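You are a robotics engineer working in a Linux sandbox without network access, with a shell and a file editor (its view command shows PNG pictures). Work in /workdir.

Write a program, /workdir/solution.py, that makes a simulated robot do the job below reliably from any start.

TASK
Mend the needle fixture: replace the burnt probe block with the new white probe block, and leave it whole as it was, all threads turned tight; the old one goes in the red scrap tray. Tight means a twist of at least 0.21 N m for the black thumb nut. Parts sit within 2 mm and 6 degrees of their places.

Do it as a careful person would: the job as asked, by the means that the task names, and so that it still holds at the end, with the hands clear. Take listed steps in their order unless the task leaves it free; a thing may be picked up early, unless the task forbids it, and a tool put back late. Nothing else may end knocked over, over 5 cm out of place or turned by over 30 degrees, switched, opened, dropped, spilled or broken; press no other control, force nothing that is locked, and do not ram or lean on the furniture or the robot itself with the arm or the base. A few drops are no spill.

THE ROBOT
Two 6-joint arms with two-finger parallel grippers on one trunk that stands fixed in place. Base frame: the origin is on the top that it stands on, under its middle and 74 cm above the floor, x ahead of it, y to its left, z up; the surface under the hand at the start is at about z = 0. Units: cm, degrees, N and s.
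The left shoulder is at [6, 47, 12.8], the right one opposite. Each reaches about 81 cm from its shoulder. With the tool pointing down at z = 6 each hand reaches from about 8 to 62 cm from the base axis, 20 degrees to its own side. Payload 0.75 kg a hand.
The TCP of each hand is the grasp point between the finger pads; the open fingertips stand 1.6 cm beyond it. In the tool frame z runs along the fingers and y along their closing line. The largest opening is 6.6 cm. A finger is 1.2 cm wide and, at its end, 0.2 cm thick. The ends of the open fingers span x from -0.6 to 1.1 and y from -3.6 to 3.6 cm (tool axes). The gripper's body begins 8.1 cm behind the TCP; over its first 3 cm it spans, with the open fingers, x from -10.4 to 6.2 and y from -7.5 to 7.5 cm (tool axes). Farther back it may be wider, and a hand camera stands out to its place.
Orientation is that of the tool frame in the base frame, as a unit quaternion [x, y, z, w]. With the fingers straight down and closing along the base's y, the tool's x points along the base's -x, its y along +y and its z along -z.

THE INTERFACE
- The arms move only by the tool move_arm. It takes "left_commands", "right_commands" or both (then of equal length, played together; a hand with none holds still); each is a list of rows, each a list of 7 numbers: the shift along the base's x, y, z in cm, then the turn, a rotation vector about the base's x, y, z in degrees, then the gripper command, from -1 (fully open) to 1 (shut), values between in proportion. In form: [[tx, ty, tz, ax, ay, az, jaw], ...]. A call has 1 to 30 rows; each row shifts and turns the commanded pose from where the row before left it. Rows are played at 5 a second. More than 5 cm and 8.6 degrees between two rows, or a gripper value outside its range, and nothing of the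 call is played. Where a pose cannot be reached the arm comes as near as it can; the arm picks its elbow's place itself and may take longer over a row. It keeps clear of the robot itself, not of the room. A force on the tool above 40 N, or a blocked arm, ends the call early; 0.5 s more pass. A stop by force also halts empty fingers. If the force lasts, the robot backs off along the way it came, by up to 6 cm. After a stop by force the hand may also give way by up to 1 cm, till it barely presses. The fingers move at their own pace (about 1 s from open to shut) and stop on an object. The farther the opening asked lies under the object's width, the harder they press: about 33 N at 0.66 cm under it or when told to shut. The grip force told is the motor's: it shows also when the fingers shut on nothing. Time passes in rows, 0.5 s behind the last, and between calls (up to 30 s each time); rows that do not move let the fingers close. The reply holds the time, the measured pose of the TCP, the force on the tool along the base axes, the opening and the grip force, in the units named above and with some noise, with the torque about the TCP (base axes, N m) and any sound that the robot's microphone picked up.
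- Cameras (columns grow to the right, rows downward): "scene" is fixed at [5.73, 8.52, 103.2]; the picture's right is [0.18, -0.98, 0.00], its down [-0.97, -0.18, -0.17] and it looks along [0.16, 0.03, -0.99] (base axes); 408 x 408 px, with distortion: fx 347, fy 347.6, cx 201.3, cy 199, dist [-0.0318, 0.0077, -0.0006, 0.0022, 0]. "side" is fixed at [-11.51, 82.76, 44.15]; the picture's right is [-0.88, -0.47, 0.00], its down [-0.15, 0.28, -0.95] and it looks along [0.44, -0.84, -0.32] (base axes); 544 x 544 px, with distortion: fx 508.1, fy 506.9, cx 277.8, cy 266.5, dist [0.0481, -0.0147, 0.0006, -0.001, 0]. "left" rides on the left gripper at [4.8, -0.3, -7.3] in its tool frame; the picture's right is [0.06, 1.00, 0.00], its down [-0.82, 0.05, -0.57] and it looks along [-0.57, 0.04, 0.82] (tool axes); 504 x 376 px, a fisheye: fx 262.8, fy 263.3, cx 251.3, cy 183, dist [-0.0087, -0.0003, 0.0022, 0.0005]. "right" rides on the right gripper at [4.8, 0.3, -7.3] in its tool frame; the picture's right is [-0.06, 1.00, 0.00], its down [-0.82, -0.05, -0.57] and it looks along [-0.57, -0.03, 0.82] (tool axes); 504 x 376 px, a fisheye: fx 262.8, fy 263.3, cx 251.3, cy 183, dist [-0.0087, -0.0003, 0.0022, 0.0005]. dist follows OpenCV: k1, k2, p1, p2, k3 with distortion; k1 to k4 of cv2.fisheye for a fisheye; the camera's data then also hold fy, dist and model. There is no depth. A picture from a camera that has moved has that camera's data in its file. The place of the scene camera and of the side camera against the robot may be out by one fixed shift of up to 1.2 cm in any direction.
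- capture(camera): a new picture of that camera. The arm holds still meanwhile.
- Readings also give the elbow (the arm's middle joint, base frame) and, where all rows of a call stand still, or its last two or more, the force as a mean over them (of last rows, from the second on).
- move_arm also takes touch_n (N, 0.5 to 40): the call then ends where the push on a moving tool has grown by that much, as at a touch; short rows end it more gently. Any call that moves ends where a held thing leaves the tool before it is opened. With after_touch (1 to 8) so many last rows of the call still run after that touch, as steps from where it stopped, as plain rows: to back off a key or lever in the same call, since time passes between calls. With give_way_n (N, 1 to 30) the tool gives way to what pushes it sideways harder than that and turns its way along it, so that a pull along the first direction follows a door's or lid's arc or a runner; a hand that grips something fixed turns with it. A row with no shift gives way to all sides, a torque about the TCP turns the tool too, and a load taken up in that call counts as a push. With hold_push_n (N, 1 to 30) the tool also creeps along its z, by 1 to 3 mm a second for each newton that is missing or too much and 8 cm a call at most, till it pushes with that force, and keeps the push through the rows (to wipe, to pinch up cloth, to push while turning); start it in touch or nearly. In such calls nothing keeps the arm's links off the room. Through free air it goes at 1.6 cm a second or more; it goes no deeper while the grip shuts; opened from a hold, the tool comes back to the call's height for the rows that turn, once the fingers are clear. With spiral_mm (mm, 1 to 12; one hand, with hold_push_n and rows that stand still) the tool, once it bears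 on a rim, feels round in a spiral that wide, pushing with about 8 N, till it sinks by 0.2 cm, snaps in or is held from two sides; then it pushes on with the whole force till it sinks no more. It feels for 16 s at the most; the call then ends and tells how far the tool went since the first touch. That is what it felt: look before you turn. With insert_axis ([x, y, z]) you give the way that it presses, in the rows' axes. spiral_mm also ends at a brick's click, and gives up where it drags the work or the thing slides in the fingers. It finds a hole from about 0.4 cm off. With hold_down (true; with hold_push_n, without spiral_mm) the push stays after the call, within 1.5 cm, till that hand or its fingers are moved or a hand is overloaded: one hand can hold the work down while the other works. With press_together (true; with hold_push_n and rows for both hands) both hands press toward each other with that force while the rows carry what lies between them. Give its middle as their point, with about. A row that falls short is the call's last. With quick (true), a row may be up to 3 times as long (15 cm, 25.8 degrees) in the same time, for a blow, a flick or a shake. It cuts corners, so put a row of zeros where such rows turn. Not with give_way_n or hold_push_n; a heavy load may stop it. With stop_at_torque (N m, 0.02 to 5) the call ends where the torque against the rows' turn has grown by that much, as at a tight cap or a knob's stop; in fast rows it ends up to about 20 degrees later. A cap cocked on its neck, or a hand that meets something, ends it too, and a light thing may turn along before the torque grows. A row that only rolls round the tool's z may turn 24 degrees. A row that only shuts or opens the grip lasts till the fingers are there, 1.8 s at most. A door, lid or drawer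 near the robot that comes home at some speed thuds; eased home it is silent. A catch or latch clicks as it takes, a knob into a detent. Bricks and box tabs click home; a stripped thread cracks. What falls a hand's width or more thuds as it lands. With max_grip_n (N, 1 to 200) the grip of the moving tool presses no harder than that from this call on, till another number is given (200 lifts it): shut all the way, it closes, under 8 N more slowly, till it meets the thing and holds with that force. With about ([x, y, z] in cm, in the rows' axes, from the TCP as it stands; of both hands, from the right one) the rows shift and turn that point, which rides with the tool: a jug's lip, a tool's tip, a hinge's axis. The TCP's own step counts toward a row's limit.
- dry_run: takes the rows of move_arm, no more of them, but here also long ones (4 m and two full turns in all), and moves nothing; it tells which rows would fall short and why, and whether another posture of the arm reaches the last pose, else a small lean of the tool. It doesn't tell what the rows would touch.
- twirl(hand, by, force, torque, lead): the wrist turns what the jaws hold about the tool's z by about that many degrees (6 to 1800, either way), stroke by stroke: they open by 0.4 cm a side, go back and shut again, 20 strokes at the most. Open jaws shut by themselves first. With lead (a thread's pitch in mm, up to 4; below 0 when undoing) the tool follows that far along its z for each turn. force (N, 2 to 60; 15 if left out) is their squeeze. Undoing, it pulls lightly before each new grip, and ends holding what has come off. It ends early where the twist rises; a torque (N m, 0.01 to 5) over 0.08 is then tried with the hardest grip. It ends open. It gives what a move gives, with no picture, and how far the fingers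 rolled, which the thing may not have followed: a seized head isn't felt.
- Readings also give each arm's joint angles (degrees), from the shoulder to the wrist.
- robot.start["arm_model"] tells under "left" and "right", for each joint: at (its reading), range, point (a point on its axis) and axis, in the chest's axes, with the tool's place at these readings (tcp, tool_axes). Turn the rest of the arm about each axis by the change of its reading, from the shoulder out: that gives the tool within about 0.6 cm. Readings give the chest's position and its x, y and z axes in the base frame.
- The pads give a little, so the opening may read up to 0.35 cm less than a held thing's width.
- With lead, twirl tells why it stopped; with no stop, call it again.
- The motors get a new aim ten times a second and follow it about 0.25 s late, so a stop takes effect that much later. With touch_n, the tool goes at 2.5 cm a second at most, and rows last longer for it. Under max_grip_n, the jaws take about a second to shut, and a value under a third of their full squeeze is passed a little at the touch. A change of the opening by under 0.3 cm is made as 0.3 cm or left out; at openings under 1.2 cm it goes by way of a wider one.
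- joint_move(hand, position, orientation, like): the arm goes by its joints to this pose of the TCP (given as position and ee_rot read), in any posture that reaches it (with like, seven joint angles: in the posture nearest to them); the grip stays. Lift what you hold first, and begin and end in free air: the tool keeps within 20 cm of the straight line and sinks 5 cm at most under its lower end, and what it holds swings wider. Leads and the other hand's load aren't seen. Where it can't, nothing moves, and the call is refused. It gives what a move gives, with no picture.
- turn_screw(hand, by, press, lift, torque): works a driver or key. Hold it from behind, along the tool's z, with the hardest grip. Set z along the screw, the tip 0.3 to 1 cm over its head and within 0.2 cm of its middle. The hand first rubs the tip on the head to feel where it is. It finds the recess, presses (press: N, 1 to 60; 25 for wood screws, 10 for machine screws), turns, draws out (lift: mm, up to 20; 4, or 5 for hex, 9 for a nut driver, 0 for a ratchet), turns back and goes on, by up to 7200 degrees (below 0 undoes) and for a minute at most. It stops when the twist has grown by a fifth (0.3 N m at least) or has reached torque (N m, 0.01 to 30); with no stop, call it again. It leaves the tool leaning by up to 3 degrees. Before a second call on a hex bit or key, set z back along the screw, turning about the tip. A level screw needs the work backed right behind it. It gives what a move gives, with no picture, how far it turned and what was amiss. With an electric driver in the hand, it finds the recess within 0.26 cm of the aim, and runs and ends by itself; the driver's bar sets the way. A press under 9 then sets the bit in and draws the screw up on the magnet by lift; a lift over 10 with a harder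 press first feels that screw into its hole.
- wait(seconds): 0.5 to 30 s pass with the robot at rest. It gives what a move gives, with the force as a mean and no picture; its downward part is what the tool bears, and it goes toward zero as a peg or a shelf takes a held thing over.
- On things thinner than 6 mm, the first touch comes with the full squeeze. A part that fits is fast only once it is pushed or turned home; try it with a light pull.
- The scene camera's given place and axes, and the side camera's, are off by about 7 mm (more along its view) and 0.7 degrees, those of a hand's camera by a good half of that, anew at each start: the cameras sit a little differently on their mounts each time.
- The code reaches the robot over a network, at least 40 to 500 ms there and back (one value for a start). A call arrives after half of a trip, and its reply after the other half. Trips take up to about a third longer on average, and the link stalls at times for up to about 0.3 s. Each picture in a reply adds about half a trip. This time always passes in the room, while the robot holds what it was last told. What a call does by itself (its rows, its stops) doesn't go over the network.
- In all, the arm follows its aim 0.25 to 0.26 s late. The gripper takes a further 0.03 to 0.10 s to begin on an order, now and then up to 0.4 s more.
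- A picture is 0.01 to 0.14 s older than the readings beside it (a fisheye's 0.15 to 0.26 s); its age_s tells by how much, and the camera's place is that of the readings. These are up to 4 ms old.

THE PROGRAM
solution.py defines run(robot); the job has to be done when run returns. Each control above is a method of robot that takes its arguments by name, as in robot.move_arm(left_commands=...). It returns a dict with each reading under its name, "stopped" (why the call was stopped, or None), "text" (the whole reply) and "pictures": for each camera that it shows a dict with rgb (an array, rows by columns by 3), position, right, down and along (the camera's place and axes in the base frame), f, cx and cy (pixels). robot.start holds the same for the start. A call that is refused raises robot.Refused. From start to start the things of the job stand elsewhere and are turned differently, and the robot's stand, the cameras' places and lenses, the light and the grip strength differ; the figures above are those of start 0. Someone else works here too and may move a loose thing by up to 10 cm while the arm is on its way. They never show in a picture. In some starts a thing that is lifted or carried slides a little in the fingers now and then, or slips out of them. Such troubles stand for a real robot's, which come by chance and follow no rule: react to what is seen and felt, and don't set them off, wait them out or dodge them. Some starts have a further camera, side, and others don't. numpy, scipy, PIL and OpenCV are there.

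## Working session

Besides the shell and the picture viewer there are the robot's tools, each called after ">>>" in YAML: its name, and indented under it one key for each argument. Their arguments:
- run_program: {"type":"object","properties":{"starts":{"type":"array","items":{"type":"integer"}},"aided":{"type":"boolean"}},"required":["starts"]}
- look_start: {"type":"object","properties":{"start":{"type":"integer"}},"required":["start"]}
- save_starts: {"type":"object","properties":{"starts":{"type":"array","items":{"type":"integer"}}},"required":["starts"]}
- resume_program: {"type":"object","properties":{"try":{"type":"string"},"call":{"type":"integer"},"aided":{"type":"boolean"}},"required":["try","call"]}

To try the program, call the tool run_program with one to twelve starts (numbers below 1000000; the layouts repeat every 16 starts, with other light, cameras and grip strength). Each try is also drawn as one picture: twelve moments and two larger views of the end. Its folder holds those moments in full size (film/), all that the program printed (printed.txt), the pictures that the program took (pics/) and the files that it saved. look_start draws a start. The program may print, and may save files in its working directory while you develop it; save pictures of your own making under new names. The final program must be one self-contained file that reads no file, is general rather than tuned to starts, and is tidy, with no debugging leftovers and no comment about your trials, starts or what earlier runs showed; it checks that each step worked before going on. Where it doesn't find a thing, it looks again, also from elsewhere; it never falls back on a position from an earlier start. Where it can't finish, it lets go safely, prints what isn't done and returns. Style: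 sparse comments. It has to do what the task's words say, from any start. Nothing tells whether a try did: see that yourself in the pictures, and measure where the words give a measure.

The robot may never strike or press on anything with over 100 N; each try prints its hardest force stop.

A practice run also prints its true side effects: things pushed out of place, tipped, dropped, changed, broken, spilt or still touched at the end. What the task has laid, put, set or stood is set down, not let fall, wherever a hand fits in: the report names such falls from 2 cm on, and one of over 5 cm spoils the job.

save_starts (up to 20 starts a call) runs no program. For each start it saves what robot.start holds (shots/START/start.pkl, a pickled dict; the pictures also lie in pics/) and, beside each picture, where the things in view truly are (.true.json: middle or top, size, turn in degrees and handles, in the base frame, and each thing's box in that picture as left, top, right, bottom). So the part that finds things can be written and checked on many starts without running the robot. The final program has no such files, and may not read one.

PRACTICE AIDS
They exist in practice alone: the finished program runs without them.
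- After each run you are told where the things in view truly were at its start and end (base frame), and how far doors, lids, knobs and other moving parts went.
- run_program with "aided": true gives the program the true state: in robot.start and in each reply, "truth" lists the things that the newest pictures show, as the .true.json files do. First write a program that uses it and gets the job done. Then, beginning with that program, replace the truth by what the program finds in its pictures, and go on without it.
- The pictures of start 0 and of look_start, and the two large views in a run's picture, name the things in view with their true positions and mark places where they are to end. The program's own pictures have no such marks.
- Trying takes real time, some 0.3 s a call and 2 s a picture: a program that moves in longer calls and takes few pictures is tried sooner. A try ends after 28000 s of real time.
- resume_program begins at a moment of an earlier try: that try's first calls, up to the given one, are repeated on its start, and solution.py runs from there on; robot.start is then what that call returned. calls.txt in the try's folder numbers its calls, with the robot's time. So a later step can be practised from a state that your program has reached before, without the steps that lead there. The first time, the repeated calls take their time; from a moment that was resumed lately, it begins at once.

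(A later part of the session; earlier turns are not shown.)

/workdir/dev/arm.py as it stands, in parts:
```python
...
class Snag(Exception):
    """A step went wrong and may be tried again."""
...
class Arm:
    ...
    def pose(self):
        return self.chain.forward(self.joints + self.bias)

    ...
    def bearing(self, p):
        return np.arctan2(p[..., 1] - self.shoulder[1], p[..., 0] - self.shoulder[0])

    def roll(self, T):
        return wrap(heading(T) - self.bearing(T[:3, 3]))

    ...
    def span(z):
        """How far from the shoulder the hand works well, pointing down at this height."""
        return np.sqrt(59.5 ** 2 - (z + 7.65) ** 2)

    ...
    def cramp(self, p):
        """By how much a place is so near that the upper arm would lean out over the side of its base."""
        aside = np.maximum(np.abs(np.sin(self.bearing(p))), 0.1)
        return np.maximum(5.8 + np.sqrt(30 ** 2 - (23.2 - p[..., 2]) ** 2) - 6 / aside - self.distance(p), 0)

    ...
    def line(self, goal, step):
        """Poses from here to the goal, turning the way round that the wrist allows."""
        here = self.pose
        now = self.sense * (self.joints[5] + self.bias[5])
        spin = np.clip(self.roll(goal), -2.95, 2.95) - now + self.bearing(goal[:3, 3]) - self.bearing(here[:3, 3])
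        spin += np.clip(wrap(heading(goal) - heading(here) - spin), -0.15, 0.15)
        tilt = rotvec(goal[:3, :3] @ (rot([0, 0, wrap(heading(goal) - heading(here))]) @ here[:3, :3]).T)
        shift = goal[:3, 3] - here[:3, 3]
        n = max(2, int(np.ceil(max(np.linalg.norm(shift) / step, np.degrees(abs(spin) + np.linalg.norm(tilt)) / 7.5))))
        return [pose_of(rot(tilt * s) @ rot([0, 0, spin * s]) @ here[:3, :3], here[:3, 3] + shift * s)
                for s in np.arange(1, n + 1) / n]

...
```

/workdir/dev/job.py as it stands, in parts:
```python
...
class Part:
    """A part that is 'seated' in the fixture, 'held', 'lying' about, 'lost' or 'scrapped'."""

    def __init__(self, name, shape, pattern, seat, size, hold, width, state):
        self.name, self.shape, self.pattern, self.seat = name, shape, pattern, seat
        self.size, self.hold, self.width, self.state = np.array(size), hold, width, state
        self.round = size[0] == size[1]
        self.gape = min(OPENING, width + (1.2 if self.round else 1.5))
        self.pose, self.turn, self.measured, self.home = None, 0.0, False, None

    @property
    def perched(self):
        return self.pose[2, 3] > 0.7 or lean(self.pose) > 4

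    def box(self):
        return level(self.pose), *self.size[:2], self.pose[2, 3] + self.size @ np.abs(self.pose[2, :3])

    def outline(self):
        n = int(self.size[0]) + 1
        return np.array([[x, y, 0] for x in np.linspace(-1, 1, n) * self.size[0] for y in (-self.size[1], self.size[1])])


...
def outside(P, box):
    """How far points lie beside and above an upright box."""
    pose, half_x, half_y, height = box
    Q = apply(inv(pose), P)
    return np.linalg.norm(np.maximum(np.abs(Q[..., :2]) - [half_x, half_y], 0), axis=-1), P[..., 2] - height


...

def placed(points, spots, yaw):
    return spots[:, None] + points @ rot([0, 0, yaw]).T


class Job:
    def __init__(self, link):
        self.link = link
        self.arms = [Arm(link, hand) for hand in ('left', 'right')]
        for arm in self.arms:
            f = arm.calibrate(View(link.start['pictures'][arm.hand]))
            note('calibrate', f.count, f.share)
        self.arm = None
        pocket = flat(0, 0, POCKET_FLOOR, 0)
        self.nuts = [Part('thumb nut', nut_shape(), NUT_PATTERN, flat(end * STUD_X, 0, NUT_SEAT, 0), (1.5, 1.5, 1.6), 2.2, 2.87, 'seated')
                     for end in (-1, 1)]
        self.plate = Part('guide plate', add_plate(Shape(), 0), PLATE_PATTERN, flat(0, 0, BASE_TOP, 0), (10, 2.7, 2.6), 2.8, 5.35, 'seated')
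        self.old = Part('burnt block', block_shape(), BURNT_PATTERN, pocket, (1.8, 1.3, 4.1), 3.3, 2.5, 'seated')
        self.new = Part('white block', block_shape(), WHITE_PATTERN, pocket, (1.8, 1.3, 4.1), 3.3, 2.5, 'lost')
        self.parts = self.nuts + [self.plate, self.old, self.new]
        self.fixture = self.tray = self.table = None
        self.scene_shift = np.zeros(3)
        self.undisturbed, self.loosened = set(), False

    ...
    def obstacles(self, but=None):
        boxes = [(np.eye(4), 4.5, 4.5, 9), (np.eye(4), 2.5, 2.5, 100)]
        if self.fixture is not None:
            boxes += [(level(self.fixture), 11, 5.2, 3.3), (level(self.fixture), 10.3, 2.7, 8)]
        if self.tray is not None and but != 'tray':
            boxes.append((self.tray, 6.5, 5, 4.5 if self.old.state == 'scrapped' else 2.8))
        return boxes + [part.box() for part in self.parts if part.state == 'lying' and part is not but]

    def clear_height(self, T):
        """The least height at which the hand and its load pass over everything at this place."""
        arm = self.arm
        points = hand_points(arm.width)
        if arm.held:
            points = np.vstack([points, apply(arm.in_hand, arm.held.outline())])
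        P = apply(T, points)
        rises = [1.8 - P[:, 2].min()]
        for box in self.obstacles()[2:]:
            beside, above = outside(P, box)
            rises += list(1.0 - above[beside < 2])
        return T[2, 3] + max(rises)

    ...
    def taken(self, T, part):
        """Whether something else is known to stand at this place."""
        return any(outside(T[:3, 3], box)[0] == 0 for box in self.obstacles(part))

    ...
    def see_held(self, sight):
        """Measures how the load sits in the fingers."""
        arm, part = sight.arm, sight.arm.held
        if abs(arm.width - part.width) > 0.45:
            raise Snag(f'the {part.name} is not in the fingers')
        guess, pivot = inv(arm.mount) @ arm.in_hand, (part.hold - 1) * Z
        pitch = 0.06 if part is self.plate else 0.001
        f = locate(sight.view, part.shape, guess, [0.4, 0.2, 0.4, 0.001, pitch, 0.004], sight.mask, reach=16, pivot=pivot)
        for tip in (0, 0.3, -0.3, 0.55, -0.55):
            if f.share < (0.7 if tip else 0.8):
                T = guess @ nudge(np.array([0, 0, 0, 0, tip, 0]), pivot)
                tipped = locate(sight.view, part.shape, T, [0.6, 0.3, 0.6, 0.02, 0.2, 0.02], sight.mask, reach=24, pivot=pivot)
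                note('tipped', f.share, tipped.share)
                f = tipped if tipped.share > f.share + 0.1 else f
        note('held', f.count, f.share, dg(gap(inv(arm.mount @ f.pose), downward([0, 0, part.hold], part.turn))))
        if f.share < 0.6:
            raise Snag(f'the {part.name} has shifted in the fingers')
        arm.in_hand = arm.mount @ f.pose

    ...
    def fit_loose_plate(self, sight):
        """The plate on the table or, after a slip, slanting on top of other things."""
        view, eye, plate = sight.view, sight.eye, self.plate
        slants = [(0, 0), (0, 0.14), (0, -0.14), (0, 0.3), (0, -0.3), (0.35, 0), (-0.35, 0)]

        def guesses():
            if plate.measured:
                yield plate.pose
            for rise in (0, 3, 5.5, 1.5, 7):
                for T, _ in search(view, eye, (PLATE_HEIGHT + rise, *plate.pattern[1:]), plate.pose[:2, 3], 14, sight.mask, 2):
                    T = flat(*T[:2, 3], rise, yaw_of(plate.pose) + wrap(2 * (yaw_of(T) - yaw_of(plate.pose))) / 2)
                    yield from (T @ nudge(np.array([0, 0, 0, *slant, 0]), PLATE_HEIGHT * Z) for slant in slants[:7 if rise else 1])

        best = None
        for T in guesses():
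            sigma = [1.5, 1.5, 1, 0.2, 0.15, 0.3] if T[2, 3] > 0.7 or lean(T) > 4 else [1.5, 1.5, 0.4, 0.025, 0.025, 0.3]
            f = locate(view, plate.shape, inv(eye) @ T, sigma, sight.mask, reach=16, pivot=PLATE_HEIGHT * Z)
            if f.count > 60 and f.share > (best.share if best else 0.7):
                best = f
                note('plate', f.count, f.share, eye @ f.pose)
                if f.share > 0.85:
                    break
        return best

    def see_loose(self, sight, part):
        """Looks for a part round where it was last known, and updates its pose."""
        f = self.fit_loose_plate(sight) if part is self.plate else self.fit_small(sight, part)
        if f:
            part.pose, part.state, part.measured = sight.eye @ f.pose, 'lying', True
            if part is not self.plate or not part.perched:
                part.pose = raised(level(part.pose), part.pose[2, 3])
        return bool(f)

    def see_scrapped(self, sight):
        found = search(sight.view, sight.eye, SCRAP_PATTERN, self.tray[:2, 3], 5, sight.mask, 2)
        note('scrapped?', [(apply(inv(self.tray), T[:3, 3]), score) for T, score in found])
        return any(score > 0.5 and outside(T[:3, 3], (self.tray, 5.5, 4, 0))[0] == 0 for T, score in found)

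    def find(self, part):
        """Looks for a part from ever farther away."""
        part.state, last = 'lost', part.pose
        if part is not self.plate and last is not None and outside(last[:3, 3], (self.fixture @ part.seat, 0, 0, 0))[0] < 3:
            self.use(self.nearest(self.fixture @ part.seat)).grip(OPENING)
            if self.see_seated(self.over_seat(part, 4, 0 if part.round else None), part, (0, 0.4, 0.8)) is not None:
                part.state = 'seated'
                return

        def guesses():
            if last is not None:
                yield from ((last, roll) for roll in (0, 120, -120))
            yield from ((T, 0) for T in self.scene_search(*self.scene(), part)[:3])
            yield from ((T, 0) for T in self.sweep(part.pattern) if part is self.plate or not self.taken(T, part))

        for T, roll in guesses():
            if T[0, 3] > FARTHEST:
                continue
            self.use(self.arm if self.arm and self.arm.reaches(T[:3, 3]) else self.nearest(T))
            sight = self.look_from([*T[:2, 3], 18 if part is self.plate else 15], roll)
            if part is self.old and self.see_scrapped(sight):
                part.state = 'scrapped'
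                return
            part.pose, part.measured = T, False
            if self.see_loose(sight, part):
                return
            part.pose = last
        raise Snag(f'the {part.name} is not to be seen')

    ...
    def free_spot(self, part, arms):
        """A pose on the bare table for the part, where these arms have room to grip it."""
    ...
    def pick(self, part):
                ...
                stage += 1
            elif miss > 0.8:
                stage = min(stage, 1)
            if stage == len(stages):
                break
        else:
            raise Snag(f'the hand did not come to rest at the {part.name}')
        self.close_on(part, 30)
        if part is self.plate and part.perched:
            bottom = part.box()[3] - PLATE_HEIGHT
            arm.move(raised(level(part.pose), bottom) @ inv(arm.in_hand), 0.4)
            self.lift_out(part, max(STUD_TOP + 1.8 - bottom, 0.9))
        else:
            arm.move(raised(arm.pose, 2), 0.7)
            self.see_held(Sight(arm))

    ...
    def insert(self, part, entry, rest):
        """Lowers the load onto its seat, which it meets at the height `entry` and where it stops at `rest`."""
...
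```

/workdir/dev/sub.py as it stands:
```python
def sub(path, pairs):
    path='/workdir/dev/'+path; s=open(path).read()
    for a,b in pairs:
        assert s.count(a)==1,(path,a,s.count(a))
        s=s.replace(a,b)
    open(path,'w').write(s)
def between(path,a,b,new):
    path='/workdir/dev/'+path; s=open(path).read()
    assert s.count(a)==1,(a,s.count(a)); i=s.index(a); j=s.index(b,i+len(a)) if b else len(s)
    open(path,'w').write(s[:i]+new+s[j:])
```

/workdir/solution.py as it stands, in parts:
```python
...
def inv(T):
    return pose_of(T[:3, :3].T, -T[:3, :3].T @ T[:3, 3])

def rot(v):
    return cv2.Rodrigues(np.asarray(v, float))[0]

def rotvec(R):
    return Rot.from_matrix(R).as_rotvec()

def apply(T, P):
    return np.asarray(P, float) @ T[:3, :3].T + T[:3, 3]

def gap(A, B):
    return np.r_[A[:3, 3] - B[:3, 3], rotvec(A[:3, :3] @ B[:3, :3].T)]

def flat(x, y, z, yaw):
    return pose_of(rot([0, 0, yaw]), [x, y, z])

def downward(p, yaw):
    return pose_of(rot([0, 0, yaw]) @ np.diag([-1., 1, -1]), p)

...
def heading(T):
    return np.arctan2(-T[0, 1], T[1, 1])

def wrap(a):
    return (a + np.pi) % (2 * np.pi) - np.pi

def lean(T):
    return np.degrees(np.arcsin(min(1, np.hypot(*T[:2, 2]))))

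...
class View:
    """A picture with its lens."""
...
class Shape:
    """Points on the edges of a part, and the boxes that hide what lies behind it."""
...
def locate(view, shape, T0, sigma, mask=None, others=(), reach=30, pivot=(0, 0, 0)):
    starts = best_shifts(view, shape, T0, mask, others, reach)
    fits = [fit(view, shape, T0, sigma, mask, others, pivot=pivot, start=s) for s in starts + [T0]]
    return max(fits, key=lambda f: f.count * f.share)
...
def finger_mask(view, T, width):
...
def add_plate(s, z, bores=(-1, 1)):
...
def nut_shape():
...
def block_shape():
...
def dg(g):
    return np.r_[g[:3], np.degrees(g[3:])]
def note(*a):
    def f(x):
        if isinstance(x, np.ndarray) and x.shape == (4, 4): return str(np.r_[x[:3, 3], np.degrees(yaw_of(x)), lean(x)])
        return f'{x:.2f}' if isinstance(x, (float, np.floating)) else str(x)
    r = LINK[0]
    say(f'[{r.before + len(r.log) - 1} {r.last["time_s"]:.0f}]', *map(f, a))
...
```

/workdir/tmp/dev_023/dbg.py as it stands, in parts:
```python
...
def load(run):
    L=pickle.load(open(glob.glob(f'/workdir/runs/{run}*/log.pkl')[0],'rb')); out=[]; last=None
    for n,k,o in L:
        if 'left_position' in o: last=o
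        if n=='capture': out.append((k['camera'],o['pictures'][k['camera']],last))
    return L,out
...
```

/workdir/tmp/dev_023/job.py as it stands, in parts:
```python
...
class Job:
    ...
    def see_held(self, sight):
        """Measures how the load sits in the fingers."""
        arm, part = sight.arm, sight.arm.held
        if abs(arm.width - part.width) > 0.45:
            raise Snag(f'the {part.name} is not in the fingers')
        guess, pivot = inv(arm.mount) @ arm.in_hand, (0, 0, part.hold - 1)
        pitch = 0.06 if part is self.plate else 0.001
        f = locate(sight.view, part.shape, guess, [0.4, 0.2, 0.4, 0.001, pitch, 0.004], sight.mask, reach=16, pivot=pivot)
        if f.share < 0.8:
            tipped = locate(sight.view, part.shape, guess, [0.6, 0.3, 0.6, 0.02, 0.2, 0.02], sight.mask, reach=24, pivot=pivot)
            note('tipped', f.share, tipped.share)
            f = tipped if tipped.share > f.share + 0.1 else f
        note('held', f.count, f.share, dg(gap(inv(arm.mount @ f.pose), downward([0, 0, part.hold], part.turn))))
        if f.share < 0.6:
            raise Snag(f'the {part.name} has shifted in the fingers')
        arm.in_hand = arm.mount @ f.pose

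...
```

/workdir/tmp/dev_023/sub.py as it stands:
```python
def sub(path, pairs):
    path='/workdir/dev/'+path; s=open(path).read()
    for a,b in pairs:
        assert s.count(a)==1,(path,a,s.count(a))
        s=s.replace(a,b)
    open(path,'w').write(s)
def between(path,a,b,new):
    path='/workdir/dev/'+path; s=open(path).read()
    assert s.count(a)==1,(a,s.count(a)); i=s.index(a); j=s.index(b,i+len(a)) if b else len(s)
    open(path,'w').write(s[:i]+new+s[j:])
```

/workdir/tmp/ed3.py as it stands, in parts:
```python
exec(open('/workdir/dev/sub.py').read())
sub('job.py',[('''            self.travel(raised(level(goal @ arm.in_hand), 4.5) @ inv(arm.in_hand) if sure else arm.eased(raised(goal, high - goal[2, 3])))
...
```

View /workdir/tmp/a.png

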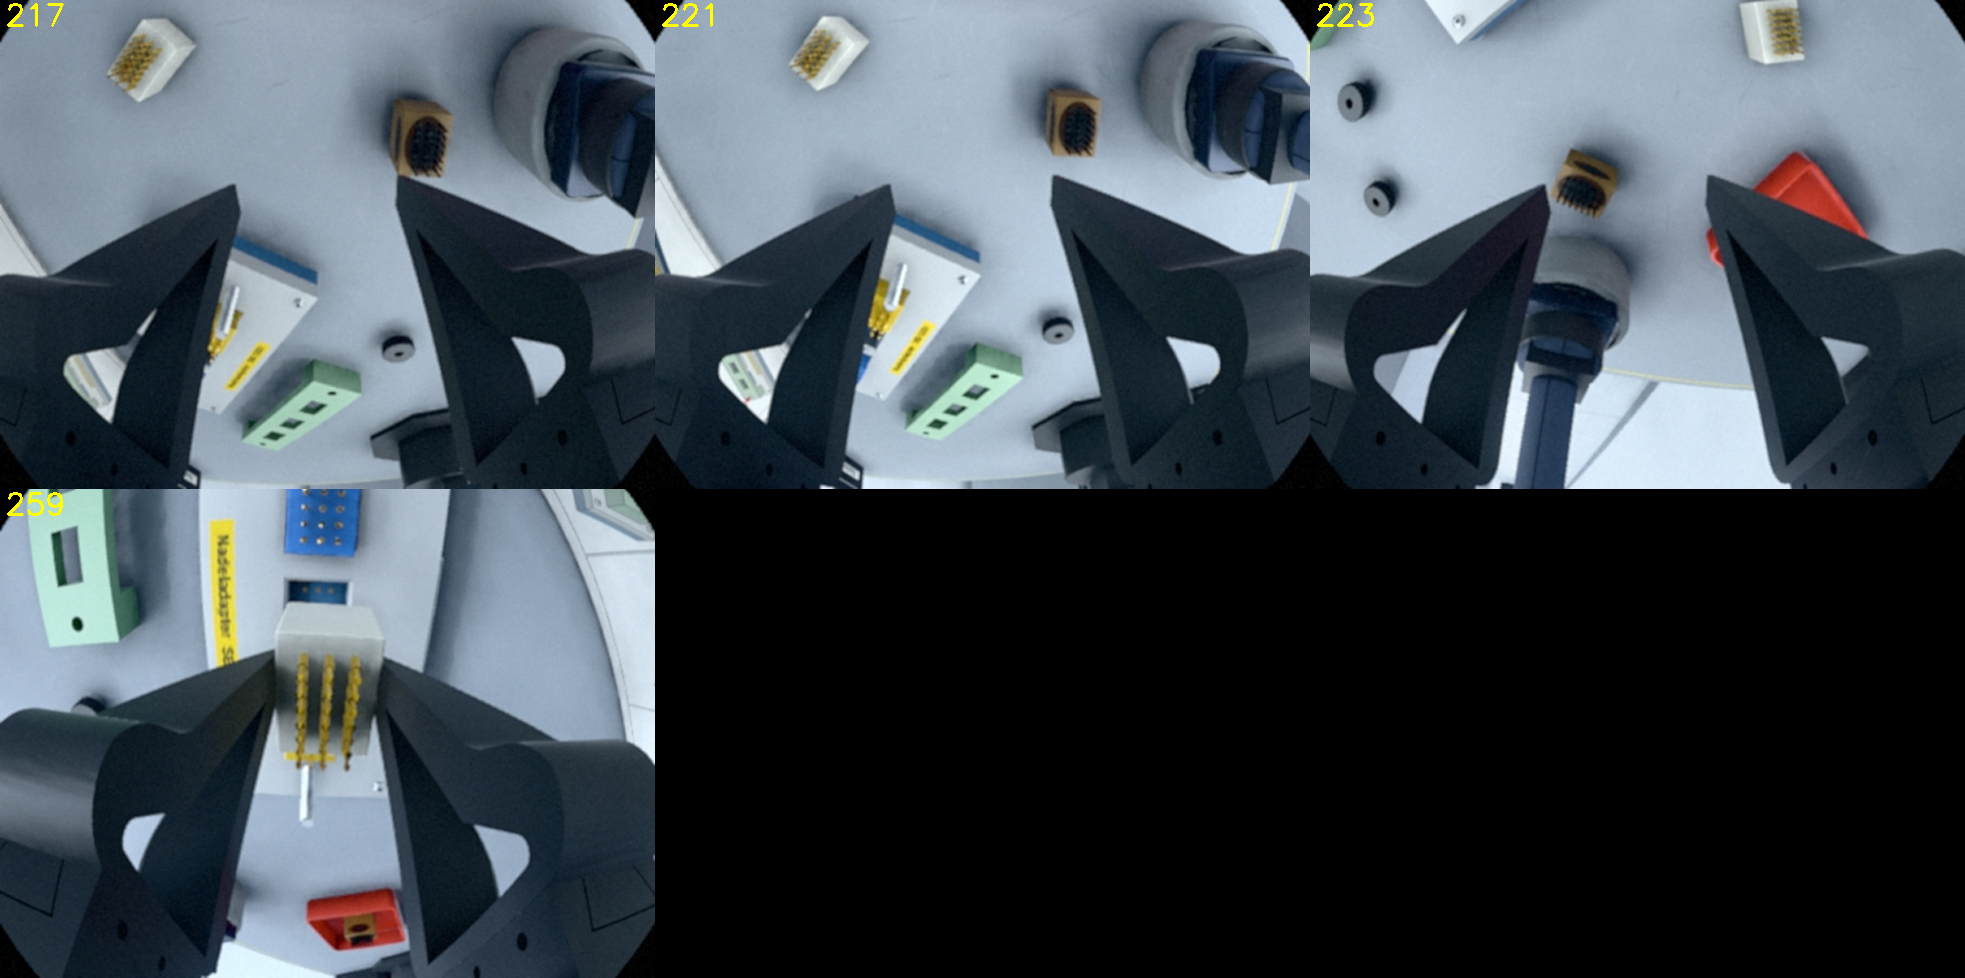

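```bash
cd /workdir && cat > tmp/ed4.py <<'E'
exec(open('/workdir/dev/sub.py').read())
between('job.py',"        for tip in (0, 0.3","        arm.in_hand = arm.mount @ f.pose",'''        if f.share < 0.8:
            tipped = locate(sight.view, part.shape, guess, [0.6, 0.1, 0.6, 0.01, 0.2, 0.01], sight.mask, reach=24, pivot=pivot)
            note('tipped', f.share, tipped.share)
            f = tipped if tipped.share > f.share + 0.1 and tipped.count > f.count else f
        note('held', f.count, f.share, dg(gap(inv(arm.mount @ f.pose), downward([0, 0, part.hold], part.turn))))
        if f.share < 0.5 or lean(arm.mount @ f.pose) > 20 or abs(apply(arm.mount @ f.pose, pivot)[1]) > 0.25:
            raise Snag(f'the {part.name} has shifted in the fingers')
''')
sub('job.py',[
('''            sigma = [1.5, 1.5, 1, 0.2, 0.15, 0.3] if T[2, 3] > 0.7 or lean(T) > 4 else [1.5, 1.5, 0.4, 0.025, 0.025, 0.3]
''','''            sigma = [1.5, 1.5, 1, 0.2, 0.15, 0.3] if perched(T) else [1.5, 1.5, 0.4, 0.025, 0.025, 0.3]
'''),
('''            if f.count > 60 and f.share > (best.share if best else 0.7):
''','''            least = best.share if best else 0.82 if perched(eye @ f.pose) else 0.7
            # a plate on its back fits as one that is sunk into the table
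            if f.count > 60 and f.share > least and (eye @ f.pose)[2, 3] > -0.8:
'''),
('''    @property
    def perched(self):
        return self.pose[2, 3] > 0.7 or lean(self.pose) > 4

''',''),
('''def placed(''','''def perched(T):
    """Whether a part with this pose lies on something other than the table alone."""
    return T[2, 3] > 0.9 or lean(T) > 4


def placed('''),
("not part.perched:","not perched(part.pose):"),
("and part.perched:","and perched(part.pose):"),
("(self.tray, 5.5, 4, 0)","(self.tray, 4.9, 3.4, 0)"),
("if part is self.old and self.see_scrapped(sight):","if part is self.old and outside(T[:3, 3], (self.tray, 6.5, 5, 0))[0] < 4 and self.see_scrapped(sight):"),
("return any(outside(T[:3, 3], box)[0] == 0 for box in self.obstacles(part))","return any(outside(T[:3, 3], box)[0] < 0.7 for box in self.obstacles(part))"),
("(10, 2.7, 2.6), 2.8, 5.35","(10, 2.7, 2.6), 2.4, 5.35"),
('''        arm = self.arm
        goal = self.free_spot(arm.held, [arm]) @ inv(arm.in_hand)
''','''        part = self.arm.held
        goal = self.free_spot(part, [self.arm]) @ downward([0, 0, part.hold], part.turn)
'''),
])
sub('arm.py',[('''        spin = np.clip(self.roll(goal), -2.95, 2.95) - now + self.bearing(goal[:3, 3]) - self.bearing(here[:3, 3])
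        spin += np.clip(wrap(heading(goal) - heading(here) - spin), -0.15, 0.15)
        tilt = rotvec(goal[:3, :3] @ (rot([0, 0, wrap(heading(goal) - heading(here))]) @ here[:3, :3]).T)
''','''        spin = self.roll(goal) - now + self.bearing(goal[:3, 3]) - self.bearing(here[:3, 3])
        spin += wrap(heading(goal) - heading(here) - spin)
        tilt = rotvec(goal[:3, :3] @ (rot([0, 0, spin]) @ here[:3, :3]).T)
'''),
("return np.sqrt(59.5 ** 2 - (z + 7.65) ** 2)","return np.sqrt(59.5 ** 2 - (np.minimum(z, 40) + 7.65) ** 2)"),
("(23.2 - p[..., 2]) ** 2)","(23.2 - np.clip(p[..., 2], 0, 40)) ** 2)")])
E
python3 tmp/ed4.py; ./mk.sh; cat > tmp/held3.py <<'E'
import sys,pickle,re
sys.path.insert(0,'/workdir')
import solution
from solution import *
from types import SimpleNamespace as N
solution.note=lambda *a: None
R=pickle.load(open('/workdir/tmp/held.pkl','rb'))
S={'thumb nut':(nut_shape(),2.2,2.87),'guide plate':(add_plate(Shape(),0),2.8,5.35),'burnt block':(block_shape(),3.3,2.5),'white block':(block_shape(),3.3,2.5)}
n=0
for r in R:
    if r['run']=='024_start90' or (r['run']=='024_start94' and r['call']>259): continue
    sh,hold,w=S[r['part']]; part=N(shape=sh,hold=hold,width=w,name=r['part'],turn=0)
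    k=flat(0,0,0,r['turn'] if r['part']=='thumb nut' else 0)
    arm=N(held=part,width=r['width'],mount=r['mount'],in_hand=r['before']@k); v=View(r['pic'])
    job=N(plate=part if r['part']=='guide plate' else None)
    try: Job.see_held(job,N(arm=arm,view=v,mask=finger_mask(v,inv(r['mount']),r['width'])))
    except Snag as e: print(r['run'],r['call'],e); continue
    d=gap(arm.in_hand,r['after']@k); n+=1
    if np.abs(d[:3]).max()>0.12 or np.degrees(np.abs(d[3:]).max())>2: print(r['run'],r['call'],r['part'],dg(d),dg(gap(arm.in_hand,r['before']@k)))
print(n)
E
python3 tmp/held3.py
```

```text
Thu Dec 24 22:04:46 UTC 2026
022_start61 148 thumb nut [ 0.15  0.   -0.14 -0.01  6.   -0.  ] [ 0.14 -0.    0.11 -0.01  6.   -0.  ]
022_start62 87 thumb nut [ 0.17 -0.01 -0.16  0.04  6.14 -0.  ] [ 0.18 -0.01  0.21  0.04  6.14 -0.  ]
022_start65 149 thumb nut [ 0.1  -0.   -0.09 -0.03  4.37  0.  ] [ 0.13 -0.01 -0.08 -0.03  4.38  0.  ]
022_start65 356 thumb nut [ 0.1  0.  -0.1 -0.   4.   0. ] [ 0.1  -0.   -0.11 -0.    4.    0.  ]
022_start66 146 thumb nut [ 0.1   0.   -0.08  0.01  2.87 -0.  ] [ 0.09  0.   -0.21  0.01  2.87 -0.  ]
022_start66 288 thumb nut [ 0.08 -0.   -0.07  0.01  2.39  0.  ] [-0.04  0.   -0.29  0.01  2.39  0.  ]
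022_start68 146 thumb nut [ 0.14  0.01 -0.13 -0.04  3.74  0.  ] [ 0.28 -0.01 -0.2  -0.04  3.74  0.  ]
022_start69 366 thumb nut [-0.09 -0.    0.07  0.29 -2.24 -0.  ] [-0.11  0.   -0.11 -0.    0.   -0.  ]
023_start73 157 thumb nut [ 0.06 -0.01 -0.04 -0.04  2.88  0.  ] [ 0.05  0.01 -0.1  -0.04  2.88  0.  ]
023_start76 258 thumb nut [ 0.09 -0.05 -0.09  2.4   3.11 -0.13] [ 0.15 -0.01  0.11  0.01  6.09  0.  ]
023_start77 319 thumb nut [ 0.06  0.   -0.05 -0.01  2.63 -0.  ] [ 0.07  0.01  0.08 -0.01  2.63 -0.  ]
023_start79 274 thumb nut [ 0.09 -0.01 -0.09  0.05  3.12 -0.  ] [ 0.09  0.01 -0.18  0.05  3.12 -0.  ]
023_start80 142 thumb nut [-0.04 -0.01 -0.03  0.24 -2.27 -0.  ] [-0.03 -0.   -0.03  0.    0.    0.  ]
024_start94 259 white block [ 1.65  0.82  0.56 -0.17 18.89 -0.12] [ 0.05  0.01 -0.   -0.13  1.59 -0.09]
676
```

>>> run_program:
  starts: [94,82,83,84,85,86,87,88,89,90,91,92]
  aided: true

```text
start 94: the program ran to its end; ended at 798 s after 455 calls; force stops 0; side effects: none; picture: runs/025_start94/film.png
truly, at the start (base frame, cm): needle fixture middle [28.9, 15.3, 3.5], turned -131.0 degrees; blue probe block middle [31.9, 19.3, 3.9], turned -131.0 degrees; white probe block middle [26.5, -18.7, 2.1], turned -132.0 degrees; yellow probe block middle [25.4, 11.7, 3.9], turned -131.0 degrees; green guide plate middle [28.7, 15.5, 4.3], turned -131.0 degrees; black thumb nut middle [34.4, 22.2, 6.4], turned -131.0 degrees; black thumb nut middle [22.9, 8.8, 6.4], turned -131.0 degrees; burnt probe block middle [28.7, 15.5, 3.9], turned -131.0 degrees; red scrap tray top [10.3, -16.3, 0.4], turned 69.0 degrees; fixture leaflet middle [53.6, 4.4, 13.3], turned -84.0 degrees; red scrap tray middle [10.3, -16.3, 1.4], turned 69.0 degrees
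truly, at the end (base frame, cm): needle fixture middle [28.2, 15.9, 3.5], turned -132.0 degrees; blue probe block middle [31.3, 19.8, 3.9], turned -132.0 degrees; white probe block middle [27.9, 16.1, 3.9], turned -132.0 degrees; yellow probe block middle [24.5, 12.4, 3.9], turned -132.0 degrees; green guide plate middle [27.9, 16.2, 4.3], turned -132.0 degrees; black thumb nut middle [33.8, 22.7, 6.4], turned 119.0 degrees; black thumb nut middle [22.0, 9.6, 6.4], turned -155.0 degrees; burnt probe block middle [10.2, -16.7, 2.5], turned 159.0 degrees; red scrap tray top [10.4, -16.3, 0.4], turned 69.0 degrees; red scrap tray middle [10.4, -16.3, 1.4], turned 69.0 degrees; needle bin middle [58.5, 57.0, 3.0], turned -90.0 degrees
nut tightened to 0.43 N m as read
nut tightened to 0.38 N m as read
ALL DONE

start 82: the program ran to its end; ended at 844 s after 435 calls; force stops 0; side effects: none; picture: runs/025_start82/film.png
truly, at the start (base frame, cm): needle fixture middle [31.6, 3.8, 3.5], turned -90.0 degrees; blue probe block middle [31.3, 8.8, 3.9], turned -90.0 degrees; white probe block middle [24.2, -23.4, 2.1], turned 140.0 degrees; yellow probe block middle [31.3, -1.2, 3.9], turned -90.0 degrees; green guide plate middle [31.3, 3.8, 4.3], turned -90.0 degrees; black thumb nut middle [31.3, 12.6, 6.4], turned -90.0 degrees; black thumb nut middle [31.3, -5.0, 6.4], turned -90.0 degrees; burnt probe block middle [31.3, 3.8, 3.9], turned -90.0 degrees; red scrap tray top [13.7, -6.3, 0.4], turned -112.0 degrees; fixture leaflet middle [55.7, -12.8, 13.3], turned -106.0 degrees; red scrap tray middle [13.7, -6.3, 1.4], turned -112.0 degrees
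truly, at the end (base frame, cm): needle fixture middle [31.2, 4.0, 3.5], turned -88.0 degrees; blue probe block middle [30.7, 9.0, 3.9], turned -88.0 degrees; white probe block middle [30.9, 3.9, 3.9], turned 92.0 degrees; yellow probe block middle [31.0, -1.0, 3.9], turned -88.0 degrees; green guide plate middle [30.8, 4.0, 4.3], turned -88.0 degrees; black thumb nut middle [30.5, 12.8, 6.4], turned 55.0 degrees; black thumb nut middle [31.2, -4.8, 6.4], turned 56.0 degrees; burnt probe block middle [13.6, -6.2, 2.5], turned -21.0 degrees; red scrap tray top [13.7, -6.3, 0.4], turned -112.0 degrees; needle bin middle [63.5, 42.0, 3.0], turned -90.0 degrees; fixture leaflet middle [55.7, -12.8, 13.3], turned -106.0 degrees; red scrap tray middle [13.7, -6.3, 1.4], turned -112.0 degrees
nut tightened to 0.37 N m as read
nut tightened to 0.47 N m as read
ALL DONE

start 83: the program ran to its end; ended at 776 s after 452 calls; force stops 0; side effects: none; picture: runs/025_start83/film.png
truly, at the start (base frame, cm): needle fixture middle [30.1, 7.6, 3.5], turned -97.0 degrees; blue probe block middle [30.3, 12.6, 3.9], turned -97.0 degrees; white probe block middle [17.9, -17.5, 2.1], turned -36.0 degrees; yellow probe block middle [29.1, 2.6, 3.9], turned -97.0 degrees; green guide plate middle [29.7, 7.6, 4.3], turned -97.0 degrees; black thumb nut middle [30.8, 16.3, 6.4], turned -97.0 degrees; black thumb nut middle [28.7, -1.1, 6.4], turned -97.0 degrees; burnt probe block middle [29.7, 7.6, 3.9], turned -97.0 degrees; red scrap tray top [3.0, -12.2, 0.4], turned -2.0 degrees; fixture leaflet middle [51.0, 1.0, 13.3], turned -97.0 degrees; red scrap tray middle [3.0, -12.2, 1.4], turned -2.0 degrees; needle bin middle [58.5, 47.0, 3.0], turned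 -90.0 degrees
truly, at the end (base frame, cm): needle fixture middle [29.8, 7.5, 3.5], turned -97.0 degrees; blue probe block middle [30.0, 12.5, 3.9], turned -97.0 degrees; white probe block middle [29.4, 7.6, 3.9], turned -96.0 degrees; yellow probe block middle [28.8, 2.6, 3.9], turned -97.0 degrees; green guide plate middle [29.5, 7.5, 4.3], turned -97.0 degrees; black thumb nut middle [30.5, 16.3, 6.4], turned 68.0 degrees; black thumb nut middle [28.4, -1.2, 6.4], turned 32.0 degrees; burnt probe block middle [2.0, -13.4, 2.5], turned -2.0 degrees; red scrap tray top [3.0, -12.2, 0.4], turned -2.0 degrees; needle bin middle [58.5, 47.0, 3.0], turned -90.0 degrees; red scrap tray middle [3.0, -12.2, 1.4], turned -2.0 degrees
nut tightened to 0.43 N m as read
nut tightened to 0.37 N m as read
ALL DONE

start 84: the program ran to its end; ended at 825 s after 455 calls; force stops 0; side effects: none; picture: runs/025_start84/film.png
truly, at the start (base frame, cm): needle fixture middle [33.9, 5.7, 3.5], turned -92.0 degrees; blue probe block middle [33.8, 10.7, 3.9], turned -92.0 degrees; white probe block middle [26.6, -15.9, 2.1], turned -54.0 degrees; yellow probe block middle [33.4, 0.8, 3.9], turned -92.0 degrees; green guide plate middle [33.6, 5.8, 4.3], turned -92.0 degrees; black thumb nut middle [34.0, 14.5, 6.4], turned -92.0 degrees; black thumb nut middle [33.2, -3.0, 6.4], turned -92.0 degrees; burnt probe block middle [33.6, 5.8, 3.9], turned -92.0 degrees; red scrap tray top [19.1, -2.9, 0.4], turned 69.0 degrees; fixture leaflet middle [53.8, 6.8, 13.3], turned -88.0 degrees; red scrap tray middle [19.1, -2.9, 1.4], turned 69.0 degrees
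truly, at the end (base frame, cm): needle fixture middle [33.6, 5.9, 3.5], turned -91.0 degrees; blue probe block middle [33.3, 10.9, 3.9], turned -91.0 degrees; white probe block middle [33.2, 5.9, 3.9], turned -91.0 degrees; yellow probe block middle [33.2, 0.9, 3.9], turned -91.0 degrees; green guide plate middle [33.2, 6.0, 4.3], turned -91.0 degrees; black thumb nut middle [33.4, 14.7, 6.4], turned 104.0 degrees; black thumb nut middle [33.1, -2.9, 6.4], turned 99.0 degrees; burnt probe block middle [19.1, -2.8, 2.5], turned -111.0 degrees; red scrap tray top [19.1, -2.9, 0.4], turned 69.0 degrees; needle bin middle [63.5, 47.0, 3.0], turned -90.0 degrees; red scrap tray middle [19.1, -2.9, 1.4], turned 69.0 degrees; fixture leaflet middle [53.8, 6.8, 13.3], turned -88.0 degrees
nut tightened to 0.42 N m as read
nut tightened to 0.44 N m as read
ALL DONE

start 85: the program ran to its end; ended at 720 s after 452 calls; force stops 0; side effects: none; picture: runs/025_start85/film.png
truly, at the start (base frame, cm): needle fixture middle [34.2, 1.5, 3.5], turned -98.0 degrees; blue probe block middle [34.5, 6.5, 3.9], turned -98.0 degrees; white probe block middle [32.5, -21.9, 2.1], turned 46.0 degrees; yellow probe block middle [33.1, -3.4, 3.9], turned -98.0 degrees; green guide plate middle [33.8, 1.5, 4.3], turned -98.0 degrees; black thumb nut middle [35.0, 10.3, 6.4], turned -98.0 degrees; black thumb nut middle [32.6, -7.2, 6.4], turned -98.0 degrees; burnt probe block middle [33.8, 1.5, 3.9], turned -98.0 degrees; red scrap tray top [15.9, -15.3, 0.4], turned -125.0 degrees; fixture leaflet middle [54.7, -8.0, 13.3], turned -89.0 degrees; red scrap tray middle [15.9, -15.3, 1.4], turned -125.0 degrees; needle bin middle [58.5, 42.0, 3.0], turned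 -90.0 degrees
truly, at the end (base frame, cm): needle fixture middle [33.8, 1.6, 3.5], turned -97.0 degrees; blue probe block middle [34.1, 6.6, 3.9], turned -97.0 degrees; white probe block middle [33.5, 1.6, 3.9], turned 83.0 degrees; yellow probe block middle [32.8, -3.3, 3.9], turned -97.0 degrees; green guide plate middle [33.4, 1.7, 4.3], turned -97.0 degrees; black thumb nut middle [34.6, 10.4, 6.4], turned 100.0 degrees; black thumb nut middle [32.3, -7.1, 6.4], turned 38.0 degrees; burnt probe block middle [15.9, -15.8, 2.5], turned -35.0 degrees; red scrap tray top [15.9, -15.3, 0.4], turned -125.0 degrees; needle bin middle [58.5, 42.0, 3.0], turned -90.0 degrees; red scrap tray middle [15.9, -15.3, 1.4], turned -125.0 degrees; fixture leaflet middle [54.7, -8.0, 13.3], turned -89.0 degrees
nut tightened to 0.40 N m as read
nut tightened to 0.38 N m as read
ALL DONE

start 86: the program ran to its end; ended at 801 s after 443 calls; force stops 0; side effects: none; picture: runs/025_start86/film.png
truly, at the start (base frame, cm): needle fixture middle [22.2, 13.4, 3.5], turned -104.0 degrees; blue probe block middle [23.0, 18.3, 3.9], turned -104.0 degrees; white probe block middle [26.6, -12.3, 2.1], turned 66.0 degrees; yellow probe block middle [20.6, 8.6, 3.9], turned -104.0 degrees; green guide plate middle [21.8, 13.5, 4.3], turned -104.0 degrees; black thumb nut middle [23.9, 22.0, 6.4], turned -104.0 degrees; black thumb nut middle [19.8, 4.9, 6.4], turned -104.0 degrees; burnt probe block middle [21.8, 13.5, 3.9], turned -104.0 degrees; red scrap tray top [10.0, -13.9, 0.4], turned 94.0 degrees; fixture leaflet middle [46.1, -9.7, 13.3], turned -78.0 degrees; red scrap tray middle [10.0, -13.9, 1.4], turned 94.0 degrees; needle bin middle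 [58.5, 47.0, 3.0], turned -90.0 degrees
truly, at the end (base frame, cm): needle fixture middle [22.0, 13.6, 3.5], turned -103.0 degrees; blue probe block middle [22.8, 18.5, 3.9], turned -103.0 degrees; white probe block middle [21.7, 13.6, 3.9], turned 77.0 degrees; yellow probe block middle [20.5, 8.8, 3.9], turned -103.0 degrees; green guide plate middle [21.6, 13.6, 4.3], turned -103.0 degrees; black thumb nut middle [23.7, 22.2, 6.4], turned 100.0 degrees; black thumb nut middle [19.6, 5.1, 6.4], turned -27.0 degrees; burnt probe block middle [9.8, -14.1, 2.5], turned 5.0 degrees; red scrap tray top [10.0, -13.9, 0.4], turned 94.0 degrees; needle bin middle [58.5, 47.0, 3.0], turned -90.0 degrees; fixture leaflet middle [46.1, -9.7, 13.3], turned -78.0 degrees; red scrap tray middle [10.0, -13.9, 1.4], turned 94.0 degrees
nut tightened to 0.38 N m as read
nut tightened to 0.41 N m as read
ALL DONE

start 87: the program ran to its end; ended at 704 s after 429 calls; force stops 0; side effects: none; picture: runs/025_start87/film.png
truly, at the start (base frame, cm): needle fixture middle [36.6, 2.5, 3.5], turned -85.0 degrees; blue probe block middle [35.8, 7.4, 3.9], turned -85.0 degrees; white probe block middle [26.5, -13.2, 2.1], turned 135.0 degrees; yellow probe block middle [36.7, -2.5, 3.9], turned -85.0 degrees; green guide plate middle [36.3, 2.5, 4.3], turned -85.0 degrees; black thumb nut middle [35.4, 11.2, 6.4], turned -85.0 degrees; black thumb nut middle [37.1, -6.3, 6.4], turned -85.0 degrees; burnt probe block middle [36.3, 2.5, 3.9], turned -85.0 degrees; red scrap tray top [14.3, 0.5, 0.4], turned -13.0 degrees; fixture leaflet middle [60.1, -8.8, 13.3], turned -89.0 degrees; red scrap tray middle [14.3, 0.5, 1.4], turned -13.0 degrees
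truly, at the end (base frame, cm): needle fixture middle [36.2, 2.4, 3.5], turned -85.0 degrees; blue probe block middle [35.4, 7.3, 3.9], turned -85.0 degrees; white probe block middle [35.8, 2.4, 3.9], turned -85.0 degrees; yellow probe block middle [36.2, -2.6, 3.9], turned -85.0 degrees; green guide plate middle [35.8, 2.4, 4.3], turned -85.0 degrees; black thumb nut middle [35.1, 11.1, 6.4], turned 65.0 degrees; black thumb nut middle [36.6, -6.4, 6.4], turned 51.0 degrees; burnt probe block middle [15.5, 0.4, 2.5], turned -103.0 degrees; red scrap tray top [14.3, 0.5, 0.4], turned -13.0 degrees; needle bin middle [63.5, 52.0, 3.0], turned -90.0 degrees
stopped in row 3 (right hand): the held thing left the tool; the commanded pose is now the measured one
nut tightened to 0.38 N m as read
nut tightened to 0.38 N m as read
ALL DONE

start 88: the program ran to its end; ended at 456 s after 240 calls; force stops 0; side effects: none; picture: runs/025_start88/film.png
truly, at the start (base frame, cm): needle fixture middle [35.8, 15.1, 3.5], turned -102.0 degrees; blue probe block middle [36.5, 20.1, 3.9], turned -102.0 degrees; white probe block middle [20.4, -5.5, 2.1], turned -49.0 degrees; yellow probe block middle [34.3, 10.3, 3.9], turned -102.0 degrees; green guide plate middle [35.4, 15.2, 4.3], turned -102.0 degrees; black thumb nut middle [37.3, 23.8, 6.4], turned -102.0 degrees; black thumb nut middle [33.5, 6.6, 6.4], turned -102.0 degrees; burnt probe block middle [35.4, 15.2, 3.9], turned -102.0 degrees; red scrap tray top [15.8, 8.2, 0.4], turned 94.0 degrees; fixture leaflet middle [56.9, 6.4, 13.3], turned -85.0 degrees; red scrap tray middle [15.8, 8.2, 1.4], turned 94.0 degrees; needle bin middle [63.5, 57.0, 3.0], turned -90.0 degrees
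truly, at the end (base frame, cm): needle fixture middle [35.7, 15.2, 3.5], turned -103.0 degrees; blue probe block middle [36.5, 20.1, 3.9], turned -103.0 degrees; white probe block middle [35.3, 15.3, 3.9], turned -103.0 degrees; yellow probe block middle [34.3, 10.4, 3.9], turned -103.0 degrees; green guide plate middle [0.0, 24.1, 1.3], turned -108.0 degrees; black thumb nut middle [29.8, 35.0, 0.8], turned -88.0 degrees; black thumb nut middle [21.5, 21.0, 0.8], turned -109.0 degrees; burnt probe block middle [15.7, 8.2, 2.5], turned -85.0 degrees; red scrap tray top [15.8, 8.2, 0.4], turned 94.0 degrees; red scrap tray middle [15.8, 8.2, 1.4], turned 94.0 degrees; needle bin middle [63.5, 57.0, 3.0], turned -90.0 degrees
the guide plate is out of reach
the guide plate is out of reach
the guide plate is out of reach
the guide plate is out of reach
the guide plate is out of reach
the guide plate is out of reach
NOT DONE put the plate back

start 89: the program ran to its end; ended at 826 s after 455 calls; force stops 0; side effects: none; picture: runs/025_start89/film.png
truly, at the start (base frame, cm): needle fixture middle [27.1, 15.4, 3.5], turned -56.0 degrees; blue probe block middle [24.0, 19.4, 3.9], turned -56.0 degrees; white probe block middle [27.7, -7.4, 2.1], turned -104.0 degrees; yellow probe block middle [29.6, 11.1, 3.9], turned -56.0 degrees; green guide plate middle [26.8, 15.2, 4.3], turned -56.0 degrees; black thumb nut middle [21.9, 22.5, 6.4], turned -56.0 degrees; black thumb nut middle [31.8, 7.9, 6.4], turned -56.0 degrees; burnt probe block middle [26.8, 15.2, 3.9], turned -56.0 degrees; red scrap tray top [15.5, -12.6, 0.4], turned -141.0 degrees; fixture leaflet middle [51.7, 8.4, 13.3], turned -94.0 degrees; red scrap tray middle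 [15.5, -12.6, 1.4], turned -141.0 degrees
truly, at the end (base frame, cm): needle fixture middle [27.1, 15.5, 3.5], turned -56.0 degrees; blue probe block middle [24.0, 19.4, 3.9], turned -56.0 degrees; white probe block middle [26.8, 15.3, 3.9], turned -56.0 degrees; yellow probe block middle [29.6, 11.2, 3.9], turned -56.0 degrees; green guide plate middle [26.8, 15.3, 4.3], turned -56.0 degrees; black thumb nut middle [21.9, 22.6, 6.4], turned 166.0 degrees; black thumb nut middle [31.7, 8.0, 6.4], turned 20.0 degrees; burnt probe block middle [15.3, -12.1, 2.5], turned 38.0 degrees; red scrap tray top [15.5, -12.6, 0.4], turned -141.0 degrees; red scrap tray middle [15.5, -12.6, 1.4], turned -141.0 degrees; needle bin middle [58.5, 57.0, 3.0], turned -90.0 degrees; fixture leaflet middle [51.7, 8.4, 13.3], turned -94.0 degrees
nut tightened to 0.45 N m as read
nut tightened to 0.41 N m as read
ALL DONE

start 90: the program ran to its end; ended at 862 s after 474 calls; force stops 0; side effects: none; picture: runs/025_start90/film.png
truly, at the start (base frame, cm): needle fixture middle [35.7, 10.3, 3.5], turned -92.0 degrees; blue probe block middle [35.6, 15.3, 3.9], turned -92.0 degrees; white probe block middle [11.8, -27.7, 2.1], turned -170.0 degrees; yellow probe block middle [35.2, 5.3, 3.9], turned -92.0 degrees; green guide plate middle [35.4, 10.3, 4.3], turned -92.0 degrees; black thumb nut middle [35.8, 19.1, 6.4], turned -92.0 degrees; black thumb nut middle [35.0, 1.5, 6.4], turned -92.0 degrees; burnt probe block middle [35.4, 10.3, 3.9], turned -92.0 degrees; red scrap tray top [26.7, -16.2, 0.4], turned -9.0 degrees; red scrap tray middle [26.7, -16.2, 1.4], turned -9.0 degrees; fixture leaflet middle [55.0, 4.6, 13.3], turned -85.0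 degrees
truly, at the end (base frame, cm): needle fixture middle [35.6, 10.3, 3.5], turned -93.0 degrees; blue probe block middle [35.6, 15.3, 3.9], turned -93.0 degrees; white probe block middle [35.3, 10.3, 3.9], turned 86.0 degrees; yellow probe block middle [35.0, 5.3, 3.9], turned -93.0 degrees; green guide plate middle [35.2, 10.3, 4.3], turned -93.0 degrees; black thumb nut middle [35.8, 19.1, 6.4], turned 83.0 degrees; black thumb nut middle [34.8, 1.5, 6.4], turned 94.0 degrees; burnt probe block middle [26.3, -16.6, 2.5], turned -99.0 degrees; red scrap tray top [26.7, -16.2, 0.4], turned -9.0 degrees; red scrap tray middle [26.7, -16.2, 1.4], turned -9.0 degrees; needle bin middle [63.5, 47.0, 3.0], turned -90.0 degrees
nut tightened to 0.37 N m as read
nut tightened to 0.38 N m as read
ALL DONE

start 91: the program ran to its end; ended at 801 s after 443 calls; force stops 0; side effects: none; picture: runs/025_start91/film.png
truly, at the start (base frame, cm): needle fixture middle [33.7, 22.3, 3.5], turned -120.0 degrees; blue probe block middle [35.9, 26.8, 3.9], turned -120.0 degrees; white probe block middle [23.5, -8.8, 2.1], turned -4.0 degrees; yellow probe block middle [30.9, 18.2, 3.9], turned -120.0 degrees; green guide plate middle [33.4, 22.5, 4.3], turned -120.0 degrees; black thumb nut middle [37.9, 30.1, 6.4], turned -120.0 degrees; black thumb nut middle [29.0, 14.9, 6.4], turned -120.0 degrees; burnt probe block middle [33.4, 22.5, 3.9], turned -120.0 degrees; red scrap tray top [31.3, 1.0, 0.4], turned -10.0 degrees; red scrap tray middle [31.3, 1.0, 1.4], turned -10.0 degrees; fixture leaflet middle [59.5, 3.6, 13.3], turned -84.0 degrees
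truly, at the end (base frame, cm): needle fixture middle [33.5, 22.5, 3.5], turned -120.0 degrees; blue probe block middle [35.7, 27.0, 3.9], turned -120.0 degrees; white probe block middle [33.2, 22.7, 3.9], turned 60.0 degrees; yellow probe block middle [30.7, 18.3, 3.9], turned -120.0 degrees; green guide plate middle [33.2, 22.7, 4.3], turned -120.0 degrees; black thumb nut middle [37.6, 30.3, 6.4], turned -165.0 degrees; black thumb nut middle [28.8, 15.0, 6.4], turned -36.0 degrees; burnt probe block middle [31.5, 1.2, 2.5], turned -101.0 degrees; red scrap tray top [31.3, 1.0, 0.4], turned -10.0 degrees; needle bin middle [63.5, 57.0, 3.0], turned -90.0 degrees
the white block is not where it was
the burnt block did not reach the floor of the tray
nut tightened to 0.39 N m as read
nut tightened to 0.43 N m as read
ALL DONE

start 92: the program ran to its end; ended at 771 s after 428 calls; force stops 0; side effects: none; picture: runs/025_start92/film.png
truly, at the start (base frame, cm): needle fixture middle [38.0, 10.9, 3.5], turned -80.0 degrees; blue probe block middle [36.8, 15.7, 3.9], turned -80.0 degrees; white probe block middle [25.2, -6.4, 2.1], turned 119.0 degrees; yellow probe block middle [38.5, 5.9, 3.9], turned -80.0 degrees; green guide plate middle [37.7, 10.8, 4.3], turned -80.0 degrees; black thumb nut middle [36.2, 19.5, 6.4], turned -80.0 degrees; black thumb nut middle [39.2, 2.1, 6.4], turned -80.0 degrees; burnt probe block middle [37.7, 10.8, 3.9], turned -80.0 degrees; red scrap tray top [19.5, 12.5, 0.4], turned 60.0 degrees; red scrap tray middle [19.5, 12.5, 1.4], turned 60.0 degrees; fixture leaflet middle [60.1, -2.8, 13.3], turned -85.0 degrees
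truly, at the end (base frame, cm): needle fixture middle [37.5, 10.8, 3.5], turned -82.0 degrees; blue probe block middle [36.4, 15.7, 3.9], turned -82.0 degrees; white probe block middle [37.1, 10.8, 3.9], turned 98.0 degrees; yellow probe block middle [37.8, 5.8, 3.9], turned -82.0 degrees; green guide plate middle [37.1, 10.7, 4.3], turned -82.0 degrees; black thumb nut middle [35.9, 19.5, 6.4], turned 82.0 degrees; black thumb nut middle [38.4, 2.1, 6.4], turned -109.0 degrees; burnt probe block middle [19.4, 12.5, 2.5], turned -121.0 degrees; red scrap tray top [19.5, 12.4, 0.4], turned 60.0 degrees; red scrap tray middle [19.5, 12.4, 1.4], turned 60.0 degrees
nut tightened to 0.37 N m as read
the fingers missed the nut
nut tightened to 0.37 N m as read
ALL DONE
```

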